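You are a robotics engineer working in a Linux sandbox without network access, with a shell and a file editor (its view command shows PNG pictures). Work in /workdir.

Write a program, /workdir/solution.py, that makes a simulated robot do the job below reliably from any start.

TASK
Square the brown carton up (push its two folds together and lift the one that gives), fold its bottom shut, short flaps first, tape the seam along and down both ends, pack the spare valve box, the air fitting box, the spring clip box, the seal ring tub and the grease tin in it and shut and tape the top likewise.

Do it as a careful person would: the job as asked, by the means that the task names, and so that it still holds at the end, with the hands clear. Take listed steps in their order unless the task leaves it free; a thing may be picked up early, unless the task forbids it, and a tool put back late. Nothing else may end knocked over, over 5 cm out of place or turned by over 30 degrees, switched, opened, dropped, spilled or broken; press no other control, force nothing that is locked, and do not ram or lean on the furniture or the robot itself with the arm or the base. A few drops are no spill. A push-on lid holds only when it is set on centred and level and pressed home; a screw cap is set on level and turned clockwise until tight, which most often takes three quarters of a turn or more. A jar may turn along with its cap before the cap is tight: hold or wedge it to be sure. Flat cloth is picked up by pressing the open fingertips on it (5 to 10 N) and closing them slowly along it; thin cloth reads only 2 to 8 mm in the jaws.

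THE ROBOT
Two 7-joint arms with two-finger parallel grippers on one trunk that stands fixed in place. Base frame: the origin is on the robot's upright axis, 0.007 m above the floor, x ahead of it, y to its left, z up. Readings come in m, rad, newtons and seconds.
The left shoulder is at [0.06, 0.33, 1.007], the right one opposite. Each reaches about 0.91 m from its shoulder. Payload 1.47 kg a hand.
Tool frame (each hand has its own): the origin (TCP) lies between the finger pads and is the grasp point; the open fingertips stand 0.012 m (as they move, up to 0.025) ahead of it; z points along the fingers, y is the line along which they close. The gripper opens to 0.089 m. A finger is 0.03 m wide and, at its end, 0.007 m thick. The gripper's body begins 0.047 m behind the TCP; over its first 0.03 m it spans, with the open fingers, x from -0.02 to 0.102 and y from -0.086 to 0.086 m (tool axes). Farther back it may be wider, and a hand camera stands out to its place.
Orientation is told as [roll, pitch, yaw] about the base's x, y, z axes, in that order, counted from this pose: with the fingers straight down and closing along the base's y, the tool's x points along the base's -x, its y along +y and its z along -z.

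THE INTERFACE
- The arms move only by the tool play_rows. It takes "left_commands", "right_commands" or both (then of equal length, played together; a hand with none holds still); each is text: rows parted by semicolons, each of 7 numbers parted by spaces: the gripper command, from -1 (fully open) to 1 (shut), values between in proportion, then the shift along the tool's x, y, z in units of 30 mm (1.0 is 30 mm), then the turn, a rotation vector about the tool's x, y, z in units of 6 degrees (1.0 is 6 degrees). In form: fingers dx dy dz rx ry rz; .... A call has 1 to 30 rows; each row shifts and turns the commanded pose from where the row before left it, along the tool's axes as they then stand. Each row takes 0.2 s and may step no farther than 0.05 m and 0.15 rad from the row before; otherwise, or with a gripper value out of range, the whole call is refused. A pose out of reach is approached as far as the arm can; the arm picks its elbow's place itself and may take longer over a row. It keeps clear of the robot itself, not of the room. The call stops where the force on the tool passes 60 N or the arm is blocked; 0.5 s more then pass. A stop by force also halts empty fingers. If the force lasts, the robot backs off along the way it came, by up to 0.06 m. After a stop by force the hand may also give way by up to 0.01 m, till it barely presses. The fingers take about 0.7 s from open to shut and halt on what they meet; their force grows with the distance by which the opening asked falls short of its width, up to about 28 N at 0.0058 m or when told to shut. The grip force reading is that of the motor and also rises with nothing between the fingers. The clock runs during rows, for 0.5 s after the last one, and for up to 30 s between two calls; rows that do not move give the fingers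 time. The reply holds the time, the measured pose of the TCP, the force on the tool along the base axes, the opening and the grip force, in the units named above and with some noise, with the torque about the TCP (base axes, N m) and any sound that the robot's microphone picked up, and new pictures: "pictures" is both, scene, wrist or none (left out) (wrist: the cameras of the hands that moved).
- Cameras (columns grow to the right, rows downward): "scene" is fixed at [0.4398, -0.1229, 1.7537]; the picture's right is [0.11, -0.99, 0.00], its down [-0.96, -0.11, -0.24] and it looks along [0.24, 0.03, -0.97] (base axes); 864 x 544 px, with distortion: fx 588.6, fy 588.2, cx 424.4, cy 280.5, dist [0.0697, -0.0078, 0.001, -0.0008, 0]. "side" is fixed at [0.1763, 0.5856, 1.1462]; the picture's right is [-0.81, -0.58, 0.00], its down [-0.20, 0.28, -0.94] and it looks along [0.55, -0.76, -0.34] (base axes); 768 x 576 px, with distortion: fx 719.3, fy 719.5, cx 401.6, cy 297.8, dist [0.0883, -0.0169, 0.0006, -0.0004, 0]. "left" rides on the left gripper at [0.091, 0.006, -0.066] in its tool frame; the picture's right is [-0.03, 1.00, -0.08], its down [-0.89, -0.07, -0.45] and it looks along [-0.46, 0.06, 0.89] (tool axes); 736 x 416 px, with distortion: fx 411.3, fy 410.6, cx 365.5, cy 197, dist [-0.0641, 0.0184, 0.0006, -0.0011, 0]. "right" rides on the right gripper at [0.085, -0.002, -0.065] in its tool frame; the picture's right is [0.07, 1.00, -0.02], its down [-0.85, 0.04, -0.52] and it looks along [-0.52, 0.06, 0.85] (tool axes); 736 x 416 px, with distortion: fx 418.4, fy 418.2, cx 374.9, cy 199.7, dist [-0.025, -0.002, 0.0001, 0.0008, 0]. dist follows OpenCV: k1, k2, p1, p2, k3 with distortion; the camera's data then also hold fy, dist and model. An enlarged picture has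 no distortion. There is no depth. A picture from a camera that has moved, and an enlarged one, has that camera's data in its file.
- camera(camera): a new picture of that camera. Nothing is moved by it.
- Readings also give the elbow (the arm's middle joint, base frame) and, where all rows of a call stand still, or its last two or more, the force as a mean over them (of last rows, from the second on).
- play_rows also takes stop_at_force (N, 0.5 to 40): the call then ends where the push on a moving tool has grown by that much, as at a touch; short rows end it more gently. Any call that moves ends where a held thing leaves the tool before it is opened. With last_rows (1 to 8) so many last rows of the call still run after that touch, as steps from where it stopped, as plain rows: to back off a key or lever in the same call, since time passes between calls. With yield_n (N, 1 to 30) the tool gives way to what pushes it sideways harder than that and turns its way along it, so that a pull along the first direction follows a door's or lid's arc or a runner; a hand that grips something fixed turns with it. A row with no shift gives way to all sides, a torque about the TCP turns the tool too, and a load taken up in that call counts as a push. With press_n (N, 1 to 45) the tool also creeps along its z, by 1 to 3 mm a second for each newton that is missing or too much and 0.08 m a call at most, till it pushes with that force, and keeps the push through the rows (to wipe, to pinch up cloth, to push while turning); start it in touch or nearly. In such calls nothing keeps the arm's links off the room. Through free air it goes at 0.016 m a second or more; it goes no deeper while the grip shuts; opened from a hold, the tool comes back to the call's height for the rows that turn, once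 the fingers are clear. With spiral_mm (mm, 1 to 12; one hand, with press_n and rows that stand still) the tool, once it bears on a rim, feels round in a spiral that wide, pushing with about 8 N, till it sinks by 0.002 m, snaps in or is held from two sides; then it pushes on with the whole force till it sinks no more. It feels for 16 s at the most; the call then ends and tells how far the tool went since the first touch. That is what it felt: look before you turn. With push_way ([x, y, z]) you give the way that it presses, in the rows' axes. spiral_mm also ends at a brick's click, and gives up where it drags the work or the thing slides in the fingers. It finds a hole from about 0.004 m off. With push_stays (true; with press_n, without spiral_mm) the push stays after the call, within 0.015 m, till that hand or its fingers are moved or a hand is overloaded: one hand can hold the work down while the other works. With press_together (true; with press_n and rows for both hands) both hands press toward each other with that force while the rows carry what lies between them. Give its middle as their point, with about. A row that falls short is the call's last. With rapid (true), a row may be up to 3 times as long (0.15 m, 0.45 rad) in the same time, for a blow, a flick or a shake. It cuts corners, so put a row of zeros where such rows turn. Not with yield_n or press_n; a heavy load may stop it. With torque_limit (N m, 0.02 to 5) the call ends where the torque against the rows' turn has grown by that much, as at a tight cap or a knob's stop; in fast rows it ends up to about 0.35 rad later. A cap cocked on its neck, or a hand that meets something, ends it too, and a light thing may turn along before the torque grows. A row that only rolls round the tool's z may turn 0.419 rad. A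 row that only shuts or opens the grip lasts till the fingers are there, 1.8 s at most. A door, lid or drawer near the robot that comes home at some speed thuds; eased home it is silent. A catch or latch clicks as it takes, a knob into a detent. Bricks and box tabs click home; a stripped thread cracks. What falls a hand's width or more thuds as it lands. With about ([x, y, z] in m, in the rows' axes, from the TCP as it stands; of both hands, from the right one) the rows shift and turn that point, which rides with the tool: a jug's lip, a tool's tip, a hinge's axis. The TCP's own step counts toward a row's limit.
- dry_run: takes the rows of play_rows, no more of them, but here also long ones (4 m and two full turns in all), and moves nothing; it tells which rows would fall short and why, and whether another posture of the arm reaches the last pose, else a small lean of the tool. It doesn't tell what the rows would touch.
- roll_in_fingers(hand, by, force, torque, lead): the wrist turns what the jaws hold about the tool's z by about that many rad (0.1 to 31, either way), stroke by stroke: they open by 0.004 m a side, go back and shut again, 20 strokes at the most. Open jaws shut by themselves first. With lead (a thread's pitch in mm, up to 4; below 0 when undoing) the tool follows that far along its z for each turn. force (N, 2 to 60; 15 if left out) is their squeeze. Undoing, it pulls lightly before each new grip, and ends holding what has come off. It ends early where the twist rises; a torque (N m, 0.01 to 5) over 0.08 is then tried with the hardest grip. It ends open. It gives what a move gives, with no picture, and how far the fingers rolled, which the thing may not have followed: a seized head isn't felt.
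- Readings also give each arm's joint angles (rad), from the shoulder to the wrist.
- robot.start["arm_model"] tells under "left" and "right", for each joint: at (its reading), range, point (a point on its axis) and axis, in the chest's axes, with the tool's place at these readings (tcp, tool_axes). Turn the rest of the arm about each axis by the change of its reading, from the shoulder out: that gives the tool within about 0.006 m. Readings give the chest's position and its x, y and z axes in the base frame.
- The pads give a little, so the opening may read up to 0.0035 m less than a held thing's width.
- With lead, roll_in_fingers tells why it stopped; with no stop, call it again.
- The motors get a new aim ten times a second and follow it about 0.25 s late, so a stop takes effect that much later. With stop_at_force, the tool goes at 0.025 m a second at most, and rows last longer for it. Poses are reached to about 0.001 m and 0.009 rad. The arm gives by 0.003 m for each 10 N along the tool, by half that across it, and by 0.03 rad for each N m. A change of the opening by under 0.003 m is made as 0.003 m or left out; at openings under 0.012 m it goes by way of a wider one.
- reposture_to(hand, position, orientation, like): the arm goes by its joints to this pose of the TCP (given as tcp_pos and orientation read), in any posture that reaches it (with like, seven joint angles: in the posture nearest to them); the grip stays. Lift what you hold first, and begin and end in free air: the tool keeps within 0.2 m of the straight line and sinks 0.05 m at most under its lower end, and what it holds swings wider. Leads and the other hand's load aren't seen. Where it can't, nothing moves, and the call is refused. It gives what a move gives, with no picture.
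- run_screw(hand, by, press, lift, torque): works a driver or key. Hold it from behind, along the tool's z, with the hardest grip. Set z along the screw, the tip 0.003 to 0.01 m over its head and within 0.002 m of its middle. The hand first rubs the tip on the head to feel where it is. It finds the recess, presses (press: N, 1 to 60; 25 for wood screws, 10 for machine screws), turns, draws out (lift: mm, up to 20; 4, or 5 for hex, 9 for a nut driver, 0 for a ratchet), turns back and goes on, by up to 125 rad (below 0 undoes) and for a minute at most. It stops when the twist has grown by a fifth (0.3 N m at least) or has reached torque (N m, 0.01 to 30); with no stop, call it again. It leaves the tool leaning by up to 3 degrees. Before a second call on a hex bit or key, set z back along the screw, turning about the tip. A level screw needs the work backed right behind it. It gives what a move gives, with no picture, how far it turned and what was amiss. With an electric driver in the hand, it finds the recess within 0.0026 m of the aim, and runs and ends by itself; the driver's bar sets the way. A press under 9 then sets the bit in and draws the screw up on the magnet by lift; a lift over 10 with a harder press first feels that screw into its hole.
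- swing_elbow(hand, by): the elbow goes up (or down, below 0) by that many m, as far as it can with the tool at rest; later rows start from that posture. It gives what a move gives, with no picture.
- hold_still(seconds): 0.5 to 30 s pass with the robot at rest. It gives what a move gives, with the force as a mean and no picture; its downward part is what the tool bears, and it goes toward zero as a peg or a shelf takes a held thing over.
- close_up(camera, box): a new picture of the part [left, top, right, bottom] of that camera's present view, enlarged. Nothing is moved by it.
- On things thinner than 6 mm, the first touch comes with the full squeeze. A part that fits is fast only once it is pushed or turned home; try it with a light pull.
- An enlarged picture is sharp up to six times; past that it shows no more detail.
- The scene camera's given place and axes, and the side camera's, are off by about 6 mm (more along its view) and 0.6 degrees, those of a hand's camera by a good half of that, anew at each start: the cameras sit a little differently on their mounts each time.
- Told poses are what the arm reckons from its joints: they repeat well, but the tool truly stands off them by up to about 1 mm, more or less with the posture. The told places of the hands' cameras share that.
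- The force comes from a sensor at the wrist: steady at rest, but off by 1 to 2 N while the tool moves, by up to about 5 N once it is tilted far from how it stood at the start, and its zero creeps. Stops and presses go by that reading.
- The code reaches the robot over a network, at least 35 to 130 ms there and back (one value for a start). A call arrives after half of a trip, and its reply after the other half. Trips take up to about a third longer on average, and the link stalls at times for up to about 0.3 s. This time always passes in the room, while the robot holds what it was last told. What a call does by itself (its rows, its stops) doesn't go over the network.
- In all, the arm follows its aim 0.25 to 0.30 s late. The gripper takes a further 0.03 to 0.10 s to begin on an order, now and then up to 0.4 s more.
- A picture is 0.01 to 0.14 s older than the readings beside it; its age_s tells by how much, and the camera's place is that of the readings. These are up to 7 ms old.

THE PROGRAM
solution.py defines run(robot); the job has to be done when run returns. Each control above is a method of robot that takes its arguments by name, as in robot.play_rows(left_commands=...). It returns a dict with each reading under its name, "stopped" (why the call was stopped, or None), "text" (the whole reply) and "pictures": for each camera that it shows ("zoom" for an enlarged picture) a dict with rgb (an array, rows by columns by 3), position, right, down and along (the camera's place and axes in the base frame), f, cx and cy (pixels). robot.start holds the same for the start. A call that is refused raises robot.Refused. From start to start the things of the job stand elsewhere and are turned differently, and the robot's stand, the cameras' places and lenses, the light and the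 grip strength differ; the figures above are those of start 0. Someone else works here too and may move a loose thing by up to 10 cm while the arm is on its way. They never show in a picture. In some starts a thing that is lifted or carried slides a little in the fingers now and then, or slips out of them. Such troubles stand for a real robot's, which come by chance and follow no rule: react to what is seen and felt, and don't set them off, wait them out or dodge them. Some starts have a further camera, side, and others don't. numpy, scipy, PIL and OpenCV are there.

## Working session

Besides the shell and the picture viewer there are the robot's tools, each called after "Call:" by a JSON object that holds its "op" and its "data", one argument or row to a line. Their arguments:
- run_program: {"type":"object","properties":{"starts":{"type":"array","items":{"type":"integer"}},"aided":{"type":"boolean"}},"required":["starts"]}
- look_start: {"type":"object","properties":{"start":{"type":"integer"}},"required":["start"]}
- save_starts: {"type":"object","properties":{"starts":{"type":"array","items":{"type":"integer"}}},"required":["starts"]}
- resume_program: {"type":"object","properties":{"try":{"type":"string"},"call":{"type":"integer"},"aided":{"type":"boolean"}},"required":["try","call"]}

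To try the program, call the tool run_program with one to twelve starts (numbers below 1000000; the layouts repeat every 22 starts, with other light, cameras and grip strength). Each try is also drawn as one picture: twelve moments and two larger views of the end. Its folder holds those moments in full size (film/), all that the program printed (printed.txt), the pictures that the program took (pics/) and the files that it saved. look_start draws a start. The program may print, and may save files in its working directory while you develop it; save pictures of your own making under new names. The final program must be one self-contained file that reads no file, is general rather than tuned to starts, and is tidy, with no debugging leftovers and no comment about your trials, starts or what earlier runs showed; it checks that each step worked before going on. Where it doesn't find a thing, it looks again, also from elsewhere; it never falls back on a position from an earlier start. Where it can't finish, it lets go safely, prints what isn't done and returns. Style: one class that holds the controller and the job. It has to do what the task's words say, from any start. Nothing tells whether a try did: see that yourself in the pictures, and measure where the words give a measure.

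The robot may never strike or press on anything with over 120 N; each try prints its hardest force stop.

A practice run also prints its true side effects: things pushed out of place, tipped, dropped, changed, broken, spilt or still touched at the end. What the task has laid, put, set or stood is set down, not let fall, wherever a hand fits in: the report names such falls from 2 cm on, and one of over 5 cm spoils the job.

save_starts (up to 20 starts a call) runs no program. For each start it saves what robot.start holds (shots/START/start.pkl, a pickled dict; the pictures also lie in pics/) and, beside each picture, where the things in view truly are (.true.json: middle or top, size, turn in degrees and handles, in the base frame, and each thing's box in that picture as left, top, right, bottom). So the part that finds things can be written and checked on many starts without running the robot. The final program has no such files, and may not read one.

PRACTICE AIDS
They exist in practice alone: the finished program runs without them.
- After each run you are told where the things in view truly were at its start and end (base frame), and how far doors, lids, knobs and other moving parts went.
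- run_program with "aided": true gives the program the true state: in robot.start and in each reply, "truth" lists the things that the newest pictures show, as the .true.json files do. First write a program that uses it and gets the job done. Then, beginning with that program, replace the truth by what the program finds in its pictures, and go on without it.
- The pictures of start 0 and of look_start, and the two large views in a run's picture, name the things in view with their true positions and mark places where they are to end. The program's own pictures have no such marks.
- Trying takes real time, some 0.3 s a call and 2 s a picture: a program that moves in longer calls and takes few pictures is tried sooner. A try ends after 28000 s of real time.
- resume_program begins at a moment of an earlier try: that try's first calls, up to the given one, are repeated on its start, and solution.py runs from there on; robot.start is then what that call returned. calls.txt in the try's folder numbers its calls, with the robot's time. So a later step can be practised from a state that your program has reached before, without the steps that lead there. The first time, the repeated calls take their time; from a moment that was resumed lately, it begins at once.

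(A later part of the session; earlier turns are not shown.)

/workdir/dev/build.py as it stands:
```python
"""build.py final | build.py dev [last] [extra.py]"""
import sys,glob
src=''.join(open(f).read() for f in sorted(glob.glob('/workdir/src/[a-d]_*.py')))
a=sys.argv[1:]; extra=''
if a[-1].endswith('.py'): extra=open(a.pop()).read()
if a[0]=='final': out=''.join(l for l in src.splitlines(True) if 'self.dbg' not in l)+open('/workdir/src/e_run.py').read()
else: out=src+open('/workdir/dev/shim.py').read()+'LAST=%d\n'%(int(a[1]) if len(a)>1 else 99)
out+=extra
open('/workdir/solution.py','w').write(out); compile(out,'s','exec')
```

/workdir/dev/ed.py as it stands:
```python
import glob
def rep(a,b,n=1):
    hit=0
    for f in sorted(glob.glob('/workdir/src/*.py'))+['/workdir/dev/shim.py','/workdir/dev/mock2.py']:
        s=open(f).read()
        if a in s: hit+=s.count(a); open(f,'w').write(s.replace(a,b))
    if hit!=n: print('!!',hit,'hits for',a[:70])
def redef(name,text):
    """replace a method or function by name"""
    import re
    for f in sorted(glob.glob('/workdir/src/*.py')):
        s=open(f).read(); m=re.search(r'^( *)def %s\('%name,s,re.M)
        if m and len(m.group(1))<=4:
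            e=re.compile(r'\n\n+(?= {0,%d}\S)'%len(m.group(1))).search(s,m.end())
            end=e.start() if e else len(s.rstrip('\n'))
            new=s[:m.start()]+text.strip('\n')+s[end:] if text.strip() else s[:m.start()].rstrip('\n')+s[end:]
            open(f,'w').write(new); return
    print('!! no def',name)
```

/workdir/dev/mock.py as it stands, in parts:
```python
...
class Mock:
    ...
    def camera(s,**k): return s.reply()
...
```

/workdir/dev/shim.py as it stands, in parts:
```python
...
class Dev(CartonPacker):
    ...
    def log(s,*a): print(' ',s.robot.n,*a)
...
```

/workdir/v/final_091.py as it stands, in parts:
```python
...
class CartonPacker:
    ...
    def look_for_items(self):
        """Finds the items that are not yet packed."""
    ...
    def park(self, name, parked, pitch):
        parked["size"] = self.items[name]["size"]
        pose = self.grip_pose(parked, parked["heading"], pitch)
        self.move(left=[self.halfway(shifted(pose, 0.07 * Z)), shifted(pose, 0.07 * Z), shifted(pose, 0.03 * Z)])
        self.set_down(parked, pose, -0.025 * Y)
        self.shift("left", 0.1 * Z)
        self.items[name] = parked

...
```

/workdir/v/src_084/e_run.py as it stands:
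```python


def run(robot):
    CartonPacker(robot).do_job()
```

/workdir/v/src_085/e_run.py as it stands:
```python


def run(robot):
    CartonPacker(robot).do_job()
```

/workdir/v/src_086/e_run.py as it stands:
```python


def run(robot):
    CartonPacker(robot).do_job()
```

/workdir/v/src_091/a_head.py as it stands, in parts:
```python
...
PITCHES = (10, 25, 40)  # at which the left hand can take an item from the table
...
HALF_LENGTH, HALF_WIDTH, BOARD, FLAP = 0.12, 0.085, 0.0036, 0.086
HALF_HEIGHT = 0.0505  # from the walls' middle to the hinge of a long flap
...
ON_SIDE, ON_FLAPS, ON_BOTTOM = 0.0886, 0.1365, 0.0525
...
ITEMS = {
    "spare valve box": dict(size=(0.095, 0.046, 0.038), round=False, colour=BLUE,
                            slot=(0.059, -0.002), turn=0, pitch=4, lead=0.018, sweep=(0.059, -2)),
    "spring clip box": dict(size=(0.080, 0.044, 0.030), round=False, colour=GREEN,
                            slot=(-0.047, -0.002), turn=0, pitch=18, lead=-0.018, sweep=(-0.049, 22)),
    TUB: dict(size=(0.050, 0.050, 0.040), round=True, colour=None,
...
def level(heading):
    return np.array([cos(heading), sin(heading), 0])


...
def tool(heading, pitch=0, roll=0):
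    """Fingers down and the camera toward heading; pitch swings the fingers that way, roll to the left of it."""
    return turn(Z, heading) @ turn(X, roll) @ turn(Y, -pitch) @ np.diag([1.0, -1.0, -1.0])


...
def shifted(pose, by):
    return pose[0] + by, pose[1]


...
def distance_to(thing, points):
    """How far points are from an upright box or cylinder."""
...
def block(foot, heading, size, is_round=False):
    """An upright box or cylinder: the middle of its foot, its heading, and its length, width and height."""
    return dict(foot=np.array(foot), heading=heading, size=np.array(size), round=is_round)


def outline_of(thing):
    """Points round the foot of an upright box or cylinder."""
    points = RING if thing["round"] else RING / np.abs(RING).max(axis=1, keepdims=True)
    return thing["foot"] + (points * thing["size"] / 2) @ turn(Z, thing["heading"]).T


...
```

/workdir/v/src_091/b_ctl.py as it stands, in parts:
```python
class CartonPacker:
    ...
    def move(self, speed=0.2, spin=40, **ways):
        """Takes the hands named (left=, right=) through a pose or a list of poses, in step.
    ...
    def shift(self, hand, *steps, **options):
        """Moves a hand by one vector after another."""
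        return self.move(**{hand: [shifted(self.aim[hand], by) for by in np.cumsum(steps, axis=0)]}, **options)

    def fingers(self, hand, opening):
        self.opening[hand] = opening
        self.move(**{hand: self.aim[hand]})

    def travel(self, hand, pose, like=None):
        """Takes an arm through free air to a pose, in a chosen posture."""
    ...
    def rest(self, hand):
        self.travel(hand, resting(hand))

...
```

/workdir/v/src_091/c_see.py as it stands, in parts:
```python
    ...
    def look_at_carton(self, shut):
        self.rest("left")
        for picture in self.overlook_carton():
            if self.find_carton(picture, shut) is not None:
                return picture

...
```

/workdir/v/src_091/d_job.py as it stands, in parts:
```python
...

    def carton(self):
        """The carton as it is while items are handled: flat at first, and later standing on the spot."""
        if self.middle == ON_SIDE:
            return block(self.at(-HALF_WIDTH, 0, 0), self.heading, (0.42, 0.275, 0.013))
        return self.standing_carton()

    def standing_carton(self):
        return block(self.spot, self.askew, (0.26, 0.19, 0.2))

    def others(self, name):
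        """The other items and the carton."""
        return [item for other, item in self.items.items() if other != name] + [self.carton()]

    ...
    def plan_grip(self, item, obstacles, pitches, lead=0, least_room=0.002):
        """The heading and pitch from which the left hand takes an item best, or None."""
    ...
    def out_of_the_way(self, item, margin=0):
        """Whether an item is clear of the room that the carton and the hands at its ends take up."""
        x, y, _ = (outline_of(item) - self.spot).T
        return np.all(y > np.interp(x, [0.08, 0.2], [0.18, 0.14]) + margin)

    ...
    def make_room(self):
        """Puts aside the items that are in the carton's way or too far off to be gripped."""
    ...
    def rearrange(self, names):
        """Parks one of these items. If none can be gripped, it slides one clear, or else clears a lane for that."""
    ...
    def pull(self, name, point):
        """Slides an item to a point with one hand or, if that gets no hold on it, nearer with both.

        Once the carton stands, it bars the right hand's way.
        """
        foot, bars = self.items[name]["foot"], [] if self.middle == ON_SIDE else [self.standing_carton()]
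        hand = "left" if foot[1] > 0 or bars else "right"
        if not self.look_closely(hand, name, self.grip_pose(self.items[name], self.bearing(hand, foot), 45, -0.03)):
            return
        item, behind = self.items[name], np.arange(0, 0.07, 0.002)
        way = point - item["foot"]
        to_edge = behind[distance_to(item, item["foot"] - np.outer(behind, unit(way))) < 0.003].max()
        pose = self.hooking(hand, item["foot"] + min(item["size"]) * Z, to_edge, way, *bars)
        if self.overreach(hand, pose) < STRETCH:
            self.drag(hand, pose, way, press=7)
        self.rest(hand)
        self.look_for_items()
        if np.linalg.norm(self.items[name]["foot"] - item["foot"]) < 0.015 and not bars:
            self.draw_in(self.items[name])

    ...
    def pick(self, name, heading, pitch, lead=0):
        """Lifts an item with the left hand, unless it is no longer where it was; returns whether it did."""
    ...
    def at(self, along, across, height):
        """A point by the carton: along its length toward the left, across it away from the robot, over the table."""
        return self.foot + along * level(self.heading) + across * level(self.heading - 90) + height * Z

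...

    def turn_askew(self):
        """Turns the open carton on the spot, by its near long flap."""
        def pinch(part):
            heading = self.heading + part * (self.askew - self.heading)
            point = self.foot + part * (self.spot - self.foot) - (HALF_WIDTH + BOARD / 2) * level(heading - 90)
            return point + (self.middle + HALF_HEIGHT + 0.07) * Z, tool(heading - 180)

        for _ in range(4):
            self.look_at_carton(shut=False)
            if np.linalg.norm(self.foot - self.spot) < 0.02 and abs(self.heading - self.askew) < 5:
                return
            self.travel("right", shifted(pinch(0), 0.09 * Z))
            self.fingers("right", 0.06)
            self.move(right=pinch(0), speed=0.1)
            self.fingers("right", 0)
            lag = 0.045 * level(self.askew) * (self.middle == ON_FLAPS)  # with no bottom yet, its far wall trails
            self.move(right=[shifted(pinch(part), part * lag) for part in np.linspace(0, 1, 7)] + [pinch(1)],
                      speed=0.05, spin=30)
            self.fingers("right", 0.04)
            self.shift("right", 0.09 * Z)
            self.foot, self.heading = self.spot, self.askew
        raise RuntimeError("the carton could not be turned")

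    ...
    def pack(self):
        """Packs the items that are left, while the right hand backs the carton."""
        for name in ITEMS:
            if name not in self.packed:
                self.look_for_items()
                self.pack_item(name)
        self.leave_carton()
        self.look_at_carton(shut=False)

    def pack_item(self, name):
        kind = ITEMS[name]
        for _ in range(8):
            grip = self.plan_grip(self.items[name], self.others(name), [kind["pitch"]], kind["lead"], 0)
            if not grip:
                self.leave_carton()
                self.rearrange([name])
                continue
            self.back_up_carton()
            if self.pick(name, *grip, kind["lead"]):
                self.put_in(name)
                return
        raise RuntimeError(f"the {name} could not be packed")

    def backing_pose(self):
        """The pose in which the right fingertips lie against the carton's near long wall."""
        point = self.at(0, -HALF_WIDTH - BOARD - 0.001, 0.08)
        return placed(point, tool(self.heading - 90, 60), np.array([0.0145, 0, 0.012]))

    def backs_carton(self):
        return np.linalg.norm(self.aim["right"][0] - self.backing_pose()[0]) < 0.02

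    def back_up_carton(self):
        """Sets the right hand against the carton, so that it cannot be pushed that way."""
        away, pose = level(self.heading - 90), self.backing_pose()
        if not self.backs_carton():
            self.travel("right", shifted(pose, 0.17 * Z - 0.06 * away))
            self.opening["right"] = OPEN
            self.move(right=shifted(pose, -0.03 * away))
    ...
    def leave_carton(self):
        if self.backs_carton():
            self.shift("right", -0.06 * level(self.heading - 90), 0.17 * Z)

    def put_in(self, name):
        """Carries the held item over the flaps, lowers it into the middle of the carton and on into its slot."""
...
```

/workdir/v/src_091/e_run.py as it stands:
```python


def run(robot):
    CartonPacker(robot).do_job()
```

```bash
cd /workdir && cat > /tmp/e1.py <<'EOF'
import sys; sys.path.insert(0,'/workdir/dev')
from ed import *
redef('turn_askew','''
    def turn_askew(self, aside=0):
        """Turns the open carton by its near long flap, and slides it to the spot or so far to the right of that."""
        goal = self.spot + aside * np.cross(self.edges[0][0], Z)

        def pinch(part):
            heading = self.heading + part * (self.askew - self.heading)
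            point = self.foot + part * (goal - self.foot) - (HALF_WIDTH + BOARD / 2) * level(heading - 90)
            return point + (self.middle + HALF_HEIGHT + 0.07) * Z, tool(heading - 180)

        for _ in range(4):
            self.look_at_carton(shut=False)
            if np.linalg.norm(self.foot - goal) < 0.02 and abs(self.heading - self.askew) < 5:
                return
            self.travel("right", shifted(pinch(0), 0.09 * Z))
            self.fingers("right", 0.06)
            self.move(right=pinch(0), speed=0.1)
            self.fingers("right", 0)
            lag = 0.045 * level(self.askew) * (self.middle == ON_FLAPS)  # with no bottom yet, its far wall trails
            self.move(right=[shifted(pinch(part), part * lag) for part in np.linspace(0, 1, 7)] + [pinch(1)],
                      speed=0.05, spin=30)
            self.fingers("right", 0.04)
            self.shift("right", 0.09 * Z)
            self.foot, self.heading = goal, self.askew
        raise RuntimeError("the carton could not be turned")
''')
redef('carton','''
    def carton(self):
        """The carton as it is while items are handled: flat at first, and later standing."""
        if self.middle == ON_SIDE:
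            return block(self.at(-HALF_WIDTH, 0, 0), self.heading, (0.42, 0.275, 0.013))
        return dict(self.standing_carton(), foot=self.foot)
''')
rep('[] if self.middle == ON_SIDE else [self.standing_carton()]','[] if self.middle == ON_SIDE else [self.carton()]')
redef('pack_item','''
    def pack_item(self, name):
        kind = ITEMS[name]
        for _ in range(8):
            if np.linalg.norm(self.foot - self.spot) > 0.03:  # the carton has made way
                self.rest("right")
                self.make_room()
                self.turn_askew()
            grip = self.plan_grip(self.items[name], self.others(name), [kind["pitch"]], kind["lead"], 0)
            if not grip:
                self.free_item(name)
                continue
            self.back_up_carton()
            if self.pick(name, *grip, kind["lead"]):
                self.put_in(name)
                return
        raise RuntimeError(f"the {name} could not be packed")

    def free_item(self, name):
        """Moves an item that cannot be gripped as its slot asks; the carton makes way for one that lies too close."""
        item, carton = self.items[name], self.carton()
        close = distance_to(carton, outline_of(item)).min() < 0.06 and not self.out_of_the_way(item)
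        self.leave_carton()
        if close and not self.plan_grip(item, [carton], PITCHES, least_room=0.01):
            self.turn_askew(aside=0.1)
        else:
            self.rearrange([name])
''')
EOF
python3 /tmp/e1.py; awk 'length>120' src/*.py; grep -n "standing_carton()" src/*.py | cut -c1-170; cat dev/x_reach.py | head -30; sed -n 1,80p dev/shim.py
```

```text
src/c_see.py:215:            beside_carton = distance_to(self.standing_carton(), roll).min() > 0
src/d_job.py:52:        return dict(self.standing_carton(), foot=self.foot)
src/d_job.py:93:        obstacles = [self.standing_carton()] + [items[other] for other in items if other != name]
src/d_job.py:637:                or np.any(distance_to(self.standing_carton(), [origin, end]) < (0.07, 0.13))):
src/d_job.py:683:            pose = self.hooking("right", top, ROLL_RADIUS + doubt, way, self.standing_carton())
src/d_job.py:694:        self.drag("right", self.hooking("right", point, 0.027, way, self.standing_carton()), way)
src/d_job.py:698:        (origin, axes), carton = self.gun, self.standing_carton()
src/d_job.py:938:            over_opening = distance_to(self.standing_carton(), self.pose("left")[0] * [1, 1, 0])[0] < -0.02

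def _row(s,hand,pose):
    along = pose[1][:, 2]; wrist = pose[0] - 0.247 * along - s.arms[hand]["points"][0]
    o=1000*(np.linalg.norm(wrist - 0.076 * unit(wrist - along * (wrist @ along))) - 0.632)
    if o>-22:
        f=sys._getframe(1); names=[]
        while f and len(names)<2:
            if f.f_code.co_name not in ('move','move_pairs','shift','<genexpr>','<dictcomp>','fingers','roll'): names.append('%s:%d'%(f.f_code.co_name,f.f_lineno))
            f=f.f_back
        print('<'.join(names),hand,s.middle,'%.0f'%o,file=REACH)
    return CartonPacker.row(s,hand,pose)
REACH=open('reach.txt','w',buffering=1)
Dev.row=_row


import sys, pickle, traceback
np.set_printoptions(precision=4,suppress=True,linewidth=200)
J=lambda v,k=1:'['+' '.join('%.*f'%(k,x) for x in v)+']'
class Spy:
    def __init__(s,robot): s.r=robot; s.start=robot.start; s.Refused=robot.Refused; s.n=0; s.seen={}; s.last=robot.start
    def __getattr__(s,control):
        def go(**k):
            P=s.P
            try: r=getattr(s.r,control)(**k); s.n+=1
            except s.Refused as e: s.n+=1; print(s.n,'REFUSED',str(e)[:250],k.get('like'),file=TRACE); raise
            f=sys._getframe(2); names=[]
            while f and f.f_code.co_name not in('persist','do_job','w'):
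                if f.f_code.co_name not in ('move','move_pairs','shift','reposture','picture','<lambda>','pictures_from','<genexpr>','overlook_carton'): names.append('%s:%d'%(f.f_code.co_name,f.f_lineno))
                f=f.f_back
            where='<'.join(names[:3])
            for t in r.get('truth',[]): s.seen[t['name']]=t
            if 'left_tcp_pos' in r: s.last=r
            L=s.last; A=np.array
            hands=[h for h in HANDS if h+'_commands' in k or k.get('hand')==h or (control!='camera' and np.linalg.norm(L[h+'_wrist_force'])>6)]
            notes=' | '.join(l for l in r['text'].split('\n') if l and not l.startswith(('left_','right_','chest','clock')) and 'joints allow' not in l and 'as was asked' not in l)+' TOUCH'*('as was asked' in r['text'])
            print(s.n,'%.0f'%L['clock'],where,*['%s p%s F%s o%.1f/%.0f q%s'%(h[0],J(A(L[h+'_tcp_pos'])*1e3,0),J(L[h+'_wrist_force']),L[h+'_opening']*1e3,L[h+'_finger_force'],J(L[h+'_joint angles'])) for h in hands],notes[:140] if control!='camera' else k['camera'],file=TRACE)
            if control=='camera':
                p=dict(r['pictures'][k['camera']]); p['rgb']=cv2.imencode('.png',p['rgb'])[1]
                pickle.dump(dict(pic=p,cam=k['camera'],where=where,truth=r.get('truth'),state={k:v for k,v in P.__dict__.items() if k not in ('robot','now','dbg','dbg0')},pose={h:P.pose(h) for h in HANDS}),open('p%04d.pkl'%s.n,'wb'))
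            return r
        return go
class Dev(CartonPacker):
    def T(s,n): return next((t for t in s.now.get('truth',[]) if t['name']==n),None)
    def log(s,*a): print(' ',s.robot.n,*a)
    def state(s): return {t['name'].replace('brown carton ','').replace(' flap','').replace(' bottom','B').replace(' top','T'):t['now'] for t in s.now.get('truth',[]) if abs(t.get('now',0))>1}
    def persist(s,step,tries):
        s.k=getattr(s,'k',-1)+1
        if s.k>LAST: return
        print('STEP',s.k,step.__name__,'call',s.robot.n,'t %.0f'%s.now['clock'])
        def w():
            try: return step()
            except Exception as e:
                print('!',s.robot.n,str(e)[:90] if isinstance(e,RuntimeError) else repr(e),'<'.join(['%s:%d'%(f.name,f.lineno) for f in traceback.extract_tb(e.__traceback__) if f.name not in('move','call','w','move_pairs','shift','reposture')][::-1][:3]))
                for c in ('scene','side'):
                    try: s.robot.camera(camera=c)
                    except Exception: pass
                raise
        super().persist(w,tries)
        if s.k==0: s.log('table %.4f'%s.table,s.spot,[(round(heading_of(n)),round(float(d),3)) for n,d in s.edges])
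        if s.k==len(s.steps())-1: print('END',s.robot.n,'t %.0f'%s.now['clock'])
    def find_item(s,p,n):
        r=super().find_item(p,n); t=s.T(n)
        if not r: s.log('no',n)
        elif t and np.linalg.norm(r['foot'][:2]-t['centre'][:2])>.005: s.log('item err',n,J((r['foot'][:2]-t['centre'][:2])*1e3))
        return r
    def find_sleeve(s,*p):
        a=super().find_sleeve(*p); s.log('sleeve',a and '%.1f'%a,J(s.foot[:2]*1e3,0),'%.1f share %.2f'%(s.heading,s.dbg[0]),s.state()); return a
    def find_carton(s,p,shut):
        f,h=s.foot,s.heading; a=super().find_carton(p,shut); t=s.T('brown carton inside')
        s.log('carton',a and '%.1f'%a,'moved',J((s.foot-f)[:2]*1e3),'%.1f share %.2f'%(s.heading-h,s.dbg[0]),*(['err',J((s.foot[:2]-t['top'][:2])*1e3),'%.1f'%(wrap(2*(s.heading-t['yaw']))/2)] if t else [])); return a
    def shows_tape(s,*a):
        r=super().shows_tape(*a); s.log('tape',r,J(s.dbg,2)); return r
    def find_gun_in_hand(s,p):
        r=super().find_gun_in_hand(p); s.log('inhand',r is not None and J(r*[1e3,1e3,1e3,1])); return r
    def find_gun(s,p,**k):
        r=super().find_gun(p,**k); s.log('gun',r and (J((r[0]+r[1]@GUN_MIDDLE)[:2]*1e3,0),round(heading_of(r[1][:,0])),round(r[1][2,2]))); return r
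def run(robot):
    global TRACE
    sys.stdout=open('log.txt','w',buffering=1); TRACE=open('trace.txt','w',buffering=1)
    spy=Spy(robot); spy.P=Dev(spy); spy.P.do_job()
```

```bash
cd /workdir && cat > dev/x_beside.py <<'EOF'

_pack_item=Dev.pack_item
def staged(s,name):
    """practice only: lay an item against the loaded carton's wall"""
    if name in ("air fitting box","grease tin") and name not in s.__dict__.setdefault('staged',[]):
        s.staged.append(name); s.log('STAGING',name)
        s.leave_carton(); s.turn_askew(aside=0.1); s.rest("right")
        along=0.03 if name=="grease tin" else -0.02
        w=s.items[name]["size"][1]
        foot=s.spot+along*level(s.askew)+(HALF_WIDTH+BOARD+w/2+0.008)*level(s.askew-90)
        grip=s.plan_grip(s.items[name],s.others(name),[10,25])
        if s.pick(name,*grip): s.park(name,dict(s.items[name],foot=foot,heading=s.askew-180),grip[1])
        s.turn_askew(); s.robot.camera(camera="scene"); s.look_for_items(); s.log('STAGED',distance_to(s.carton(),outline_of(s.items[name])).min())
    _pack_item(s,name)
Dev.pack_item=staged
EOF
python3 dev/build.py dev 99 dev/x_beside.py
```

```text
(no output)
```

Call:
{"op": "run_program", "data": {
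  "starts": [376,375,357]
}}

```text
start 376: the program ran to its end; ended at 1190 s after 670 calls; force stops 0; side effects: none; picture: runs/093_start376/film.png
truly, at the start (base frame, m): brown carton middle [0.66, -0.237, 0.765], turned -94.0 degrees; spare valve box middle [0.551, 0.01, 0.783], turned -131.0 degrees; brown carton inside top [0.615, -0.234, 0.852], turned -94.0 degrees; air fitting box middle [0.663, -0.015, 0.781], turned -88.0 degrees; spring clip box middle [0.615, 0.2, 0.779], turned 6.0 degrees; seal ring tub middle [0.836, -0.066, 0.783], turned -170.0 degrees; grease tin middle [0.792, 0.031, 0.78], turned 94.0 degrees; brown carton back bottom flap middle [0.555, -0.4, 0.775], turned to 0.0 degrees (shut 90.0, open 0.0); brown carton front bottom flap middle [0.566, -0.23, 0.765], turned to -0.0 degrees (shut 90.0, open 0.0); brown carton right bottom flap middle [0.556, -0.435, 0.768], turned to -0.0 degrees (shut 90.0, open 0.0); brown carton left bottom flap middle [0.573, -0.196, 0.772], turned to 0.0 degrees (shut 90.0, open 0.0); brown carton back wall middle [0.648, -0.406, 0.775], turned to 178.0 degrees (shut 90.0, open 0.0); brown carton right wall middle [0.646, -0.442, 0.768], turned to 2.0 degrees (shut 90.0, open 0.0); brown carton left wall middle [0.662, -0.202, 0.772], turned to 2.0 degrees (shut 90.0, open 0.0); brown carton back top flap middle [0.742, -0.413, 0.775], turned to 0.0 degrees (shut 90.0, open 0.0); brown carton front top flap middle [0.754, -0.243, 0.765], turned to -0.0 degrees (shut 90.0, open 0.0)
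truly, at the end (base frame, m): brown carton middle [0.66, -0.024, 0.816], turned -30.0 degrees; spare valve box middle [0.534, -0.122, 0.79], turned 150.0 degrees; brown carton inside top [0.617, -0.099, 0.771], turned -30.0 degrees; air fitting box middle [0.682, -0.104, 0.788], turned 9.0 degrees; spring clip box middle [0.629, -0.172, 0.786], turned -27.0 degrees; seal ring tub middle [0.603, -0.088, 0.788], turned -78.0 degrees; grease tin middle [0.566, -0.041, 0.787], turned 44.0 degrees
truly, parts that move: brown carton back bottom flap turns from 90 (shut) to 0 (open) degrees: 0 at the start, 0 to 90.3 on the way, 90 at the end; brown carton front bottom flap turns from 90 (shut) to 0 (open) degrees: -0 at the start, -0.2 to 90.3 on the way, 90 at the end; brown carton right bottom flap turns from 90 (shut) to 0 (open) degrees: -0 at the start, -0 to 95.5 on the way, 89.7 at the end; brown carton left bottom flap turns from 90 (shut) to 0 (open) degrees: 0 at the start, 0 to 97.2 on the way, 89.7 at the end; brown carton back wall turns from 90 (shut) to 0 (open) degrees: 178 at the start, 45 to 178 on the way, 89.8 at the end; brown carton right wall turns from 90 (shut) to 0 (open) degrees: 2 at the start, 2 to 135 on the way, 90.2 at the end; brown carton left wall turns from 90 (shut) to 0 (open) degrees: 2 at the start, 2 to 109.2 on the way, 90.2 at the end; brown carton back top flap turns from 90 (shut) to 0 (open) degrees: 0 at the start, -0.5 to 90.3 on the way, 90.2 at the end

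start 375: the program ran to its end; ended at 1275 s after 702 calls; force stops 0; side effects: none; picture: runs/093_start375/film.png
truly, at the start (base frame, m): brown carton middle [0.677, -0.207, 0.77], turned -86.0 degrees; spare valve box middle [0.874, 0.18, 0.786], turned -32.0 degrees; brown carton inside top [0.632, -0.21, 0.857], turned -86.0 degrees; air fitting box middle [0.596, 0.119, 0.784], turned 115.0 degrees; spring clip box middle [0.73, 0.128, 0.783], turned -167.0 degrees; seal ring tub middle [0.687, 0.294, 0.789], turned 78.0 degrees; grease tin middle [0.593, 0.012, 0.785], turned 86.0 degrees; brown carton left bottom flap middle [0.585, -0.178, 0.777], turned to 0.0 degrees (shut 90.0, open 0.0); brown carton front bottom flap middle [0.583, -0.213, 0.77], turned to -0.0 degrees (shut 90.0, open 0.0); brown carton left wall middle [0.674, -0.172, 0.777], turned to 2.0 degrees (shut 90.0, open 0.0); brown carton back bottom flap middle [0.595, -0.382, 0.78], turned to 0.0 degrees (shut 90.0, open 0.0); brown carton right bottom flap middle [0.601, -0.417, 0.773], turned to -0.0 degrees (shut 90.0, open 0.0); brown carton back wall middle [0.688, -0.376, 0.78], turned to 178.0 degrees (shut 90.0, open 0.0); brown carton left top flap middle [0.764, -0.165, 0.777], turned to 0.0 degrees (shut 90.0, open 0.0); brown carton front top flap middle [0.77, -0.2, 0.77], turned to -0.0 degrees (shut 90.0, open 0.0); brown carton right wall middle [0.691, -0.411, 0.773], turned to 2.0 degrees (shut 90.0, open 0.0)
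truly, at the end (base frame, m): brown carton middle [0.716, 0.023, 0.821], turned -37.0 degrees
truly, parts that move: brown carton left bottom flap turns from 90 (shut) to 0 (open) degrees: 0 at the start, 0 to 98.9 on the way, 89.7 at the end; brown carton front bottom flap turns from 90 (shut) to 0 (open) degrees: -0 at the start, -0 to 90.3 on the way, 90 at the end; brown carton left wall turns from 90 (shut) to 0 (open) degrees: 2 at the start, 2 to 103.6 on the way, 89.9 at the end; brown carton back bottom flap turns from 90 (shut) to 0 (open) degrees: 0 at the start, 0 to 90.3 on the way, 90 at the end; brown carton right bottom flap turns from 90 (shut) to 0 (open) degrees: -0 at the start, -0 to 96.8 on the way, 89.7 at the end; brown carton back wall turns from 90 (shut) to 0 (open) degrees: 178 at the start, 45 to 178 on the way, 90.1 at the end; brown carton left top flap turns from 90 (shut) to 0 (open) degrees: 0 at the start, 0 to 98.4 on the way, 90 at the end; brown carton front top flap turns from 90 (shut) to 0 (open) degrees: -0 at the start, -1.1 to 90.3 on the way, 90.3 at the end

start 357: the program ran to its end; ended at 1053 s after 595 calls; force stops 0; side effects: none; picture: runs/093_start357/film.png
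truly, at the start (base frame, m): brown carton middle [0.663, -0.175, 0.756], turned -91.0 degrees; spare valve box middle [0.772, 0.034, 0.773], turned -79.0 degrees; brown carton inside top [0.619, -0.174, 0.842], turned -91.0 degrees; air fitting box middle [0.633, 0.183, 0.771], turned 152.0 degrees; spring clip box middle [0.743, 0.247, 0.769], turned 14.0 degrees; seal ring tub middle [0.865, 0.065, 0.774], turned -72.0 degrees; grease tin middle [0.669, 0.041, 0.771], turned 139.0 degrees; brown carton front bottom flap middle [0.569, -0.173, 0.756], turned to 0.0 degrees (shut 90.0, open 0.0); brown carton left bottom flap middle [0.574, -0.138, 0.762], turned to 0.0 degrees (shut 90.0, open 0.0); brown carton back bottom flap middle [0.565, -0.343, 0.765], turned to 0.0 degrees (shut 90.0, open 0.0); brown carton right bottom flap middle [0.568, -0.378, 0.759], turned to -0.0 degrees (shut 90.0, open 0.0); brown carton left wall middle [0.664, -0.14, 0.762], turned to 2.0 degrees (shut 90.0, open 0.0); brown carton back wall middle [0.659, -0.345, 0.765], turned to 178.0 degrees (shut 90.0, open 0.0); brown carton left top flap middle [0.754, -0.142, 0.762], turned to 0.0 degrees (shut 90.0, open 0.0); brown carton front top flap middle [0.757, -0.177, 0.756], turned to 0.0 degrees (shut 90.0, open 0.0)
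truly, at the end (base frame, m): brown carton middle [0.745, 0.015, 0.806], turned -38.0 degrees; spare valve box middle [0.606, -0.064, 0.78], turned -39.0 degrees; brown carton inside top [0.691, -0.053, 0.762], turned -38.0 degrees; air fitting box middle [0.753, -0.068, 0.778], turned -179.0 degrees; grease tin middle [0.649, 0.013, 0.778], turned 70.0 degrees
truly, parts that move: brown carton front bottom flap turns from 90 (shut) to 0 (open) degrees: 0 at the start, -0.1 to 90.3 on the way, 90 at the end; brown carton left bottom flap turns from 90 (shut) to 0 (open) degrees: 0 at the start, 0 to 98.2 on the way, 89.7 at the end; brown carton back bottom flap turns from 90 (shut) to 0 (open) degrees: 0 at the start, 0 to 90.3 on the way, 90 at the end; brown carton right bottom flap turns from 90 (shut) to 0 (open) degrees: -0 at the start, -0 to 96.7 on the way, 89.7 at the end; brown carton left wall turns from 90 (shut) to 0 (open) degrees: 2 at the start, 2 to 134.3 on the way, 90.4 at the end; brown carton back wall turns from 90 (shut) to 0 (open) degrees: 178 at the start, 45.7 to 178 on the way, 89.6 at the end; brown carton left top flap turns from 90 (shut) to 0 (open) degrees: 0 at the start, 0 to 97.4 on the way, 90 at the end; brown carton front top flap turns from 90 (shut) to 0 (open) degrees: 0 at the start, -0.3 to 90.3 on the way, 90.3 at the end
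```

```bash
cd /workdir && cp v/final_091.py solution.py; for s in 376 375 357; do echo "== $s"; grep '^!' runs/093_start$s/log.txt | cut -c1-170; echo --; sed -n '/^STEP 6/,/^STEP 7/p' runs/093_start$s/log.txt | cut -c1-150; done
```

```text
== 376
--
STEP 6 pack call 323 t 608
  386 STAGING air fitting box
  389 carton -0.2 moved [-0.3 0.1] 0.0 share 0.89
  399 carton -0.1 moved [-0.1 0.8] 0.3 share 0.88
  413 carton -0.1 moved [0.0 0.0] 0.0 share 0.89
  423 carton -0.2 moved [-0.9 -0.4] 0.1 share 0.87
  426 STAGED 0.0032821189960459962
  427 carton -0.2 moved [0.0 0.0] 0.0 share 0.87
  437 carton -0.1 moved [0.1 -0.5] 0.0 share 0.88
  454 carton -0.2 moved [0.1 -0.4] 0.0 share 0.88
  464 carton -0.1 moved [-0.3 -0.1] 0.2 share 0.90
  483 STAGING grease tin
  486 carton -0.2 moved [-0.0 -0.1] 0.0 share 0.89
  496 carton -0.1 moved [-0.2 1.6] 0.6 share 0.88
  510 carton -0.1 moved [-0.2 0.2] -0.0 share 0.87
  520 carton -0.3 moved [0.5 0.8] 0.2 share 0.88
  523 STAGED 0.0008475115485482715
  524 carton -0.2 moved [-0.0 0.0] 0.0 share 0.88
  534 carton -0.0 moved [-0.7 2.0] 0.7 share 0.87
  551 carton -0.1 moved [-0.4 -0.3] 0.1 share 0.87
  561 carton -0.2 moved [-1.3 -0.5] 0.4 share 0.90
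  581 carton -0.2 moved [0.6 0.2] 0.0 share 0.90
STEP 7 fold_shut call 581 t 1030
== 375
! 207 the carton has to be turned to bring its far end within reach lay_strip:1771<tape_seam:1817
--
STEP 6 pack call 353 t 673
  427 STAGING air fitting box
  430 carton -0.1 moved [0.7 0.0] 0.4 share 0.88
  440 carton 0.3 moved [0.1 0.8] 0.0 share 0.86
  454 carton 0.3 moved [0.2 0.0] -0.0 share 0.86
  464 carton -0.1 moved [0.9 1.3] 0.2 share 0.87
  467 STAGED -0.0006298936431101132
  468 carton -0.1 moved [-0.0 0.0] 0.0 share 0.88
  478 carton 0.3 moved [-0.2 1.6] 0.3 share 0.86
  495 carton 0.4 moved [0.1 0.0] -0.0 share 0.86
  505 carton -0.0 moved [0.4 -0.8] 0.3 share 0.89
  524 STAGING grease tin
  527 carton -0.2 moved [0.8 1.3] 0.3 share 0.89
  537 carton 0.3 moved [-0.2 -0.1] 0.1 share 0.87
  551 carton 0.4 moved [0.1 0.3] -0.0 share 0.86
  561 carton -0.0 moved [0.2 -0.5] -0.2 share 0.86
  564 STAGED 0.004001758525623955
  565 carton -0.0 moved [0.0 0.0] -0.0 share 0.86
  575 carton 0.4 moved [0.8 0.6] 0.3 share 0.86
  592 carton 0.4 moved [0.2 0.1] -0.0 share 0.87
  602 carton -0.1 moved [0.3 0.4] 0.1 share 0.90
  622 carton -0.1 moved [1.4 1.2] 0.1 share 0.87
STEP 7 fold_shut call 622 t 1119
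== 357
! 363 a pose was out of reach park:1236<staged:2063<pack:1837
--
STEP 6 pack call 279 t 527
  342 STAGING air fitting box
  345 carton -0.3 moved [0.3 -0.0] 0.3 share 0.86
  355 carton -0.1 moved [-0.7 -0.3] -0.1 share 0.86
! 363 a pose was out of reach park:1236<staged:2063<pack:1837
  386 carton -0.2 moved [0.1 -0.4] 0.0 share 0.86
  396 carton -0.7 moved [0.4 -1.1] 0.1 share 0.88
  415 STAGING grease tin
  418 carton -0.7 moved [0.3 0.3] -0.0 share 0.87
  428 carton -0.1 moved [-2.3 4.0] 0.9 share 0.85
  442 carton -0.1 moved [-0.4 -0.5] -0.0 share 0.84
  452 carton -0.5 moved [0.1 -4.9] -0.4 share 0.86
  455 STAGED 0.006490651845301745
  456 carton -0.7 moved [0.0 -0.2] 0.1 share 0.86
  466 carton -0.1 moved [-2.6 3.2] 0.6 share 0.84
  483 carton -0.2 moved [-0.1 0.4] 0.1 share 0.85
  493 carton -0.5 moved [-0.1 -2.3] 0.0 share 0.87
  513 carton -0.7 moved [-0.2 -0.4] 0.1 share 0.87
STEP 7 fold_shut call 513 t 901
```

```bash
cd /workdir && grep -E "grip:|put_in:|pick:" runs/093_start376/trace.txt | sed -E 's/ q\[[^]]*\]//g' | awk '$1>322 && $1<345' | cut -c1-150; python3 - <<'EOF'
a=[l.split() for l in open('/workdir/runs/092_start376/calls.txt')]
b=[l.split() for l in open('/workdir/runs/093_start376/calls.txt')]
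for x,y in zip(a,b):
    if x[3]!=y[3]: print('first difference',x,y); break
EOF
echo; for r in runs/0[6-9]*; do [ -f $r/log.txt ] && grep -H '^!.*\(slip\|lost\|left the\)' $r/log.txt; done | sed -E 's/.*runs\///; s/\/log.txt:! [0-9]+//; s/:[0-9]+//g' | awk '{print $NF}' | sort | uniq -c | sort -rn | head
```

```text
329 620 travel:555<look_closely:898<pick:1187 l p[724 277 912] F[0.1 0.6 0.5] o88.7/0 
330 620 look_closely:899<pick:1187<pack_item:1853 left
331 621 pick:1194<pack_item:1853<staged:2065 l p[748 274 840] F[0.1 0.2 0.1] o62.9/0 
332 623 pick:1195<pack_item:1853<staged:2065 l p[747 275 807] F[0.1 0.5 0.1] o62.9/0 
333 624 fingers:543<grip:1209<pick:1197 l p[747 275 808] F[0.2 0.5 0.1] o47.3/8 
334 626 pick:1198<pack_item:1853<staged:2065 l p[747 275 877] F[0.2 0.5 -2.8] o47.3/8 
335 628 put_in:1898<pack_item:1854<staged:2065 l p[673 274 1038] F[0.3 -0.1 -3.2] o47.3/8 
336 631 put_in:1900<pack_item:1854<staged:2065 l p[613 -97 1038] F[-0.1 -0.5 -3.3] o47.3/8 
337 633 put_in:1901<pack_item:1854<staged:2065 l p[577 -76 878] F[0.4 0.2 -2.6] o47.3/8 
338 637 set_down:1227<put_in:1902<pack_item:1854 l p[576 -76 815] F[0.2 0.5 -2.2] o47.3/9  TOUCH
339 638 fingers:543<set_down:1231<put_in:1902 l p[576 -76 815] F[-0.2 0.0 0.0] o55.1/0 
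340 639 put_in:1908<pack_item:1854<staged:2065 l p[576 -76 860] F[0.2 0.1 0.2] o55.1/0 
341 640 fingers:543<sweep:1921<put_in:1910 l p[576 -76 860] F[0.1 0.0 0.0] o0.0/21 
342 642 sweep:1923<put_in:1910<pack_item:1854 l p[582 -37 848] F[0.1 0.1 0.0] o0.0/22 
343 646 sweep:1924<put_in:1910<pack_item:1854 l p[554 -86 824] F[1.5 2.2 0.2] o0.0/21 
344 647 sweep:1926<put_in:1910<pack_item:1854 l p[565 -66 851] F[0.3 0.4 -0.4] o0.0/21 
first difference ['346', '637.0', 's', 'play_rows'] ['346', '651.8', 's', 'reposture_to']

     20 pick<put_aside<rearrange
     16 travel<lay_strip<tape_seam
     16 put_in<pack_item<pack
     15 pick<pack_item<pack
      7 park<put_aside<rearrange
      5 take_gun<tape_seam
      4 pick<put_aside<<genexpr>
      3 put_gun_back<tape_seam
      3 park<put_aside<<genexpr>
      1 travel<put_gun_back<tape_seam
```

```bash
cd /workdir && paste <(sed -n '322,356p' runs/092_start376/calls.txt) <(sed -n '322,356p' runs/093_start376/calls.txt); python3 - <<'EOF'
import glob,cv2,numpy as np
d='/workdir/runs/092_start376'
cams=[l.split()[0] for l in open(d+'/calls.txt') if 'camera' in l]
fs=sorted(glob.glob(d+'/pics/*.png'),key=lambda f:int(f.split('/')[-1].split('_')[0]))
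fs=fs[-len(cams):]
ims=[]
for c,f in zip(cams,fs):
    if 324<int(c)<397:
        im=cv2.resize(cv2.imread(f),(490,277),interpolation=cv2.INTER_AREA); cv2.putText(im,c,(3,18),0,.6,(255,0,0),2); ims.append(im)
while len(ims)%3: ims.append(0*ims[0])
cv2.imwrite('/workdir/v/a.png',np.vstack([np.hstack(ims[i:i+3]) for i in range(0,len(ims),3)]))
EOF
```

```text
322 607.8 s play_rows	322 608.2 s play_rows
323 607.8 s camera	323 608.3 s camera
324 609.6 s play_rows	324 609.9 s play_rows
325 609.7 s camera	325 610.0 s camera
326 614.2 s reposture_to	326 614.5 s reposture_to
327 615.8 s play_rows	327 616.1 s play_rows
328 617.2 s play_rows	328 617.5 s play_rows
329 619.2 s reposture_to	329 619.5 s reposture_to
330 619.3 s camera	330 619.6 s camera
331 620.9 s play_rows	331 621.2 s play_rows
332 622.8 s play_rows	332 623.1 s play_rows
333 623.8 s play_rows	333 624.4 s play_rows
334 624.8 s play_rows	334 625.7 s play_rows
335 625.8 s play_rows	335 628.1 s play_rows
336 626.9 s play_rows	336 630.9 s play_rows
337 627.9 s play_rows	337 633.4 s play_rows
338 628.9 s play_rows	338 636.9 s play_rows
339 629.9 s play_rows	339 637.9 s play_rows
340 630.9 s play_rows	340 639.3 s play_rows
341 631.9 s play_rows	341 640.5 s play_rows
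342 632.9 s play_rows	342 641.7 s play_rows
343 633.9 s play_rows	343 645.8 s play_rows
344 635.0 s play_rows	344 647.0 s play_rows
345 636.0 s play_rows	345 649.8 s play_rows
346 637.0 s play_rows	346 651.8 s reposture_to
347 638.0 s play_rows	347 653.2 s play_rows
348 639.0 s play_rows	348 653.3 s camera
349 641.8 s play_rows	349 654.8 s play_rows
350 644.0 s reposture_to	350 657.0 s reposture_to
351 646.1 s play_rows	351 657.1 s camera
352 648.2 s reposture_to	352 658.5 s play_rows
353 649.4 s play_rows	353 660.6 s play_rows
354 649.5 s camera	354 661.6 s play_rows
355 652.7 s reposture_to	355 663.0 s play_rows
356 652.8 s camera	356 664.6 s play_rows
```

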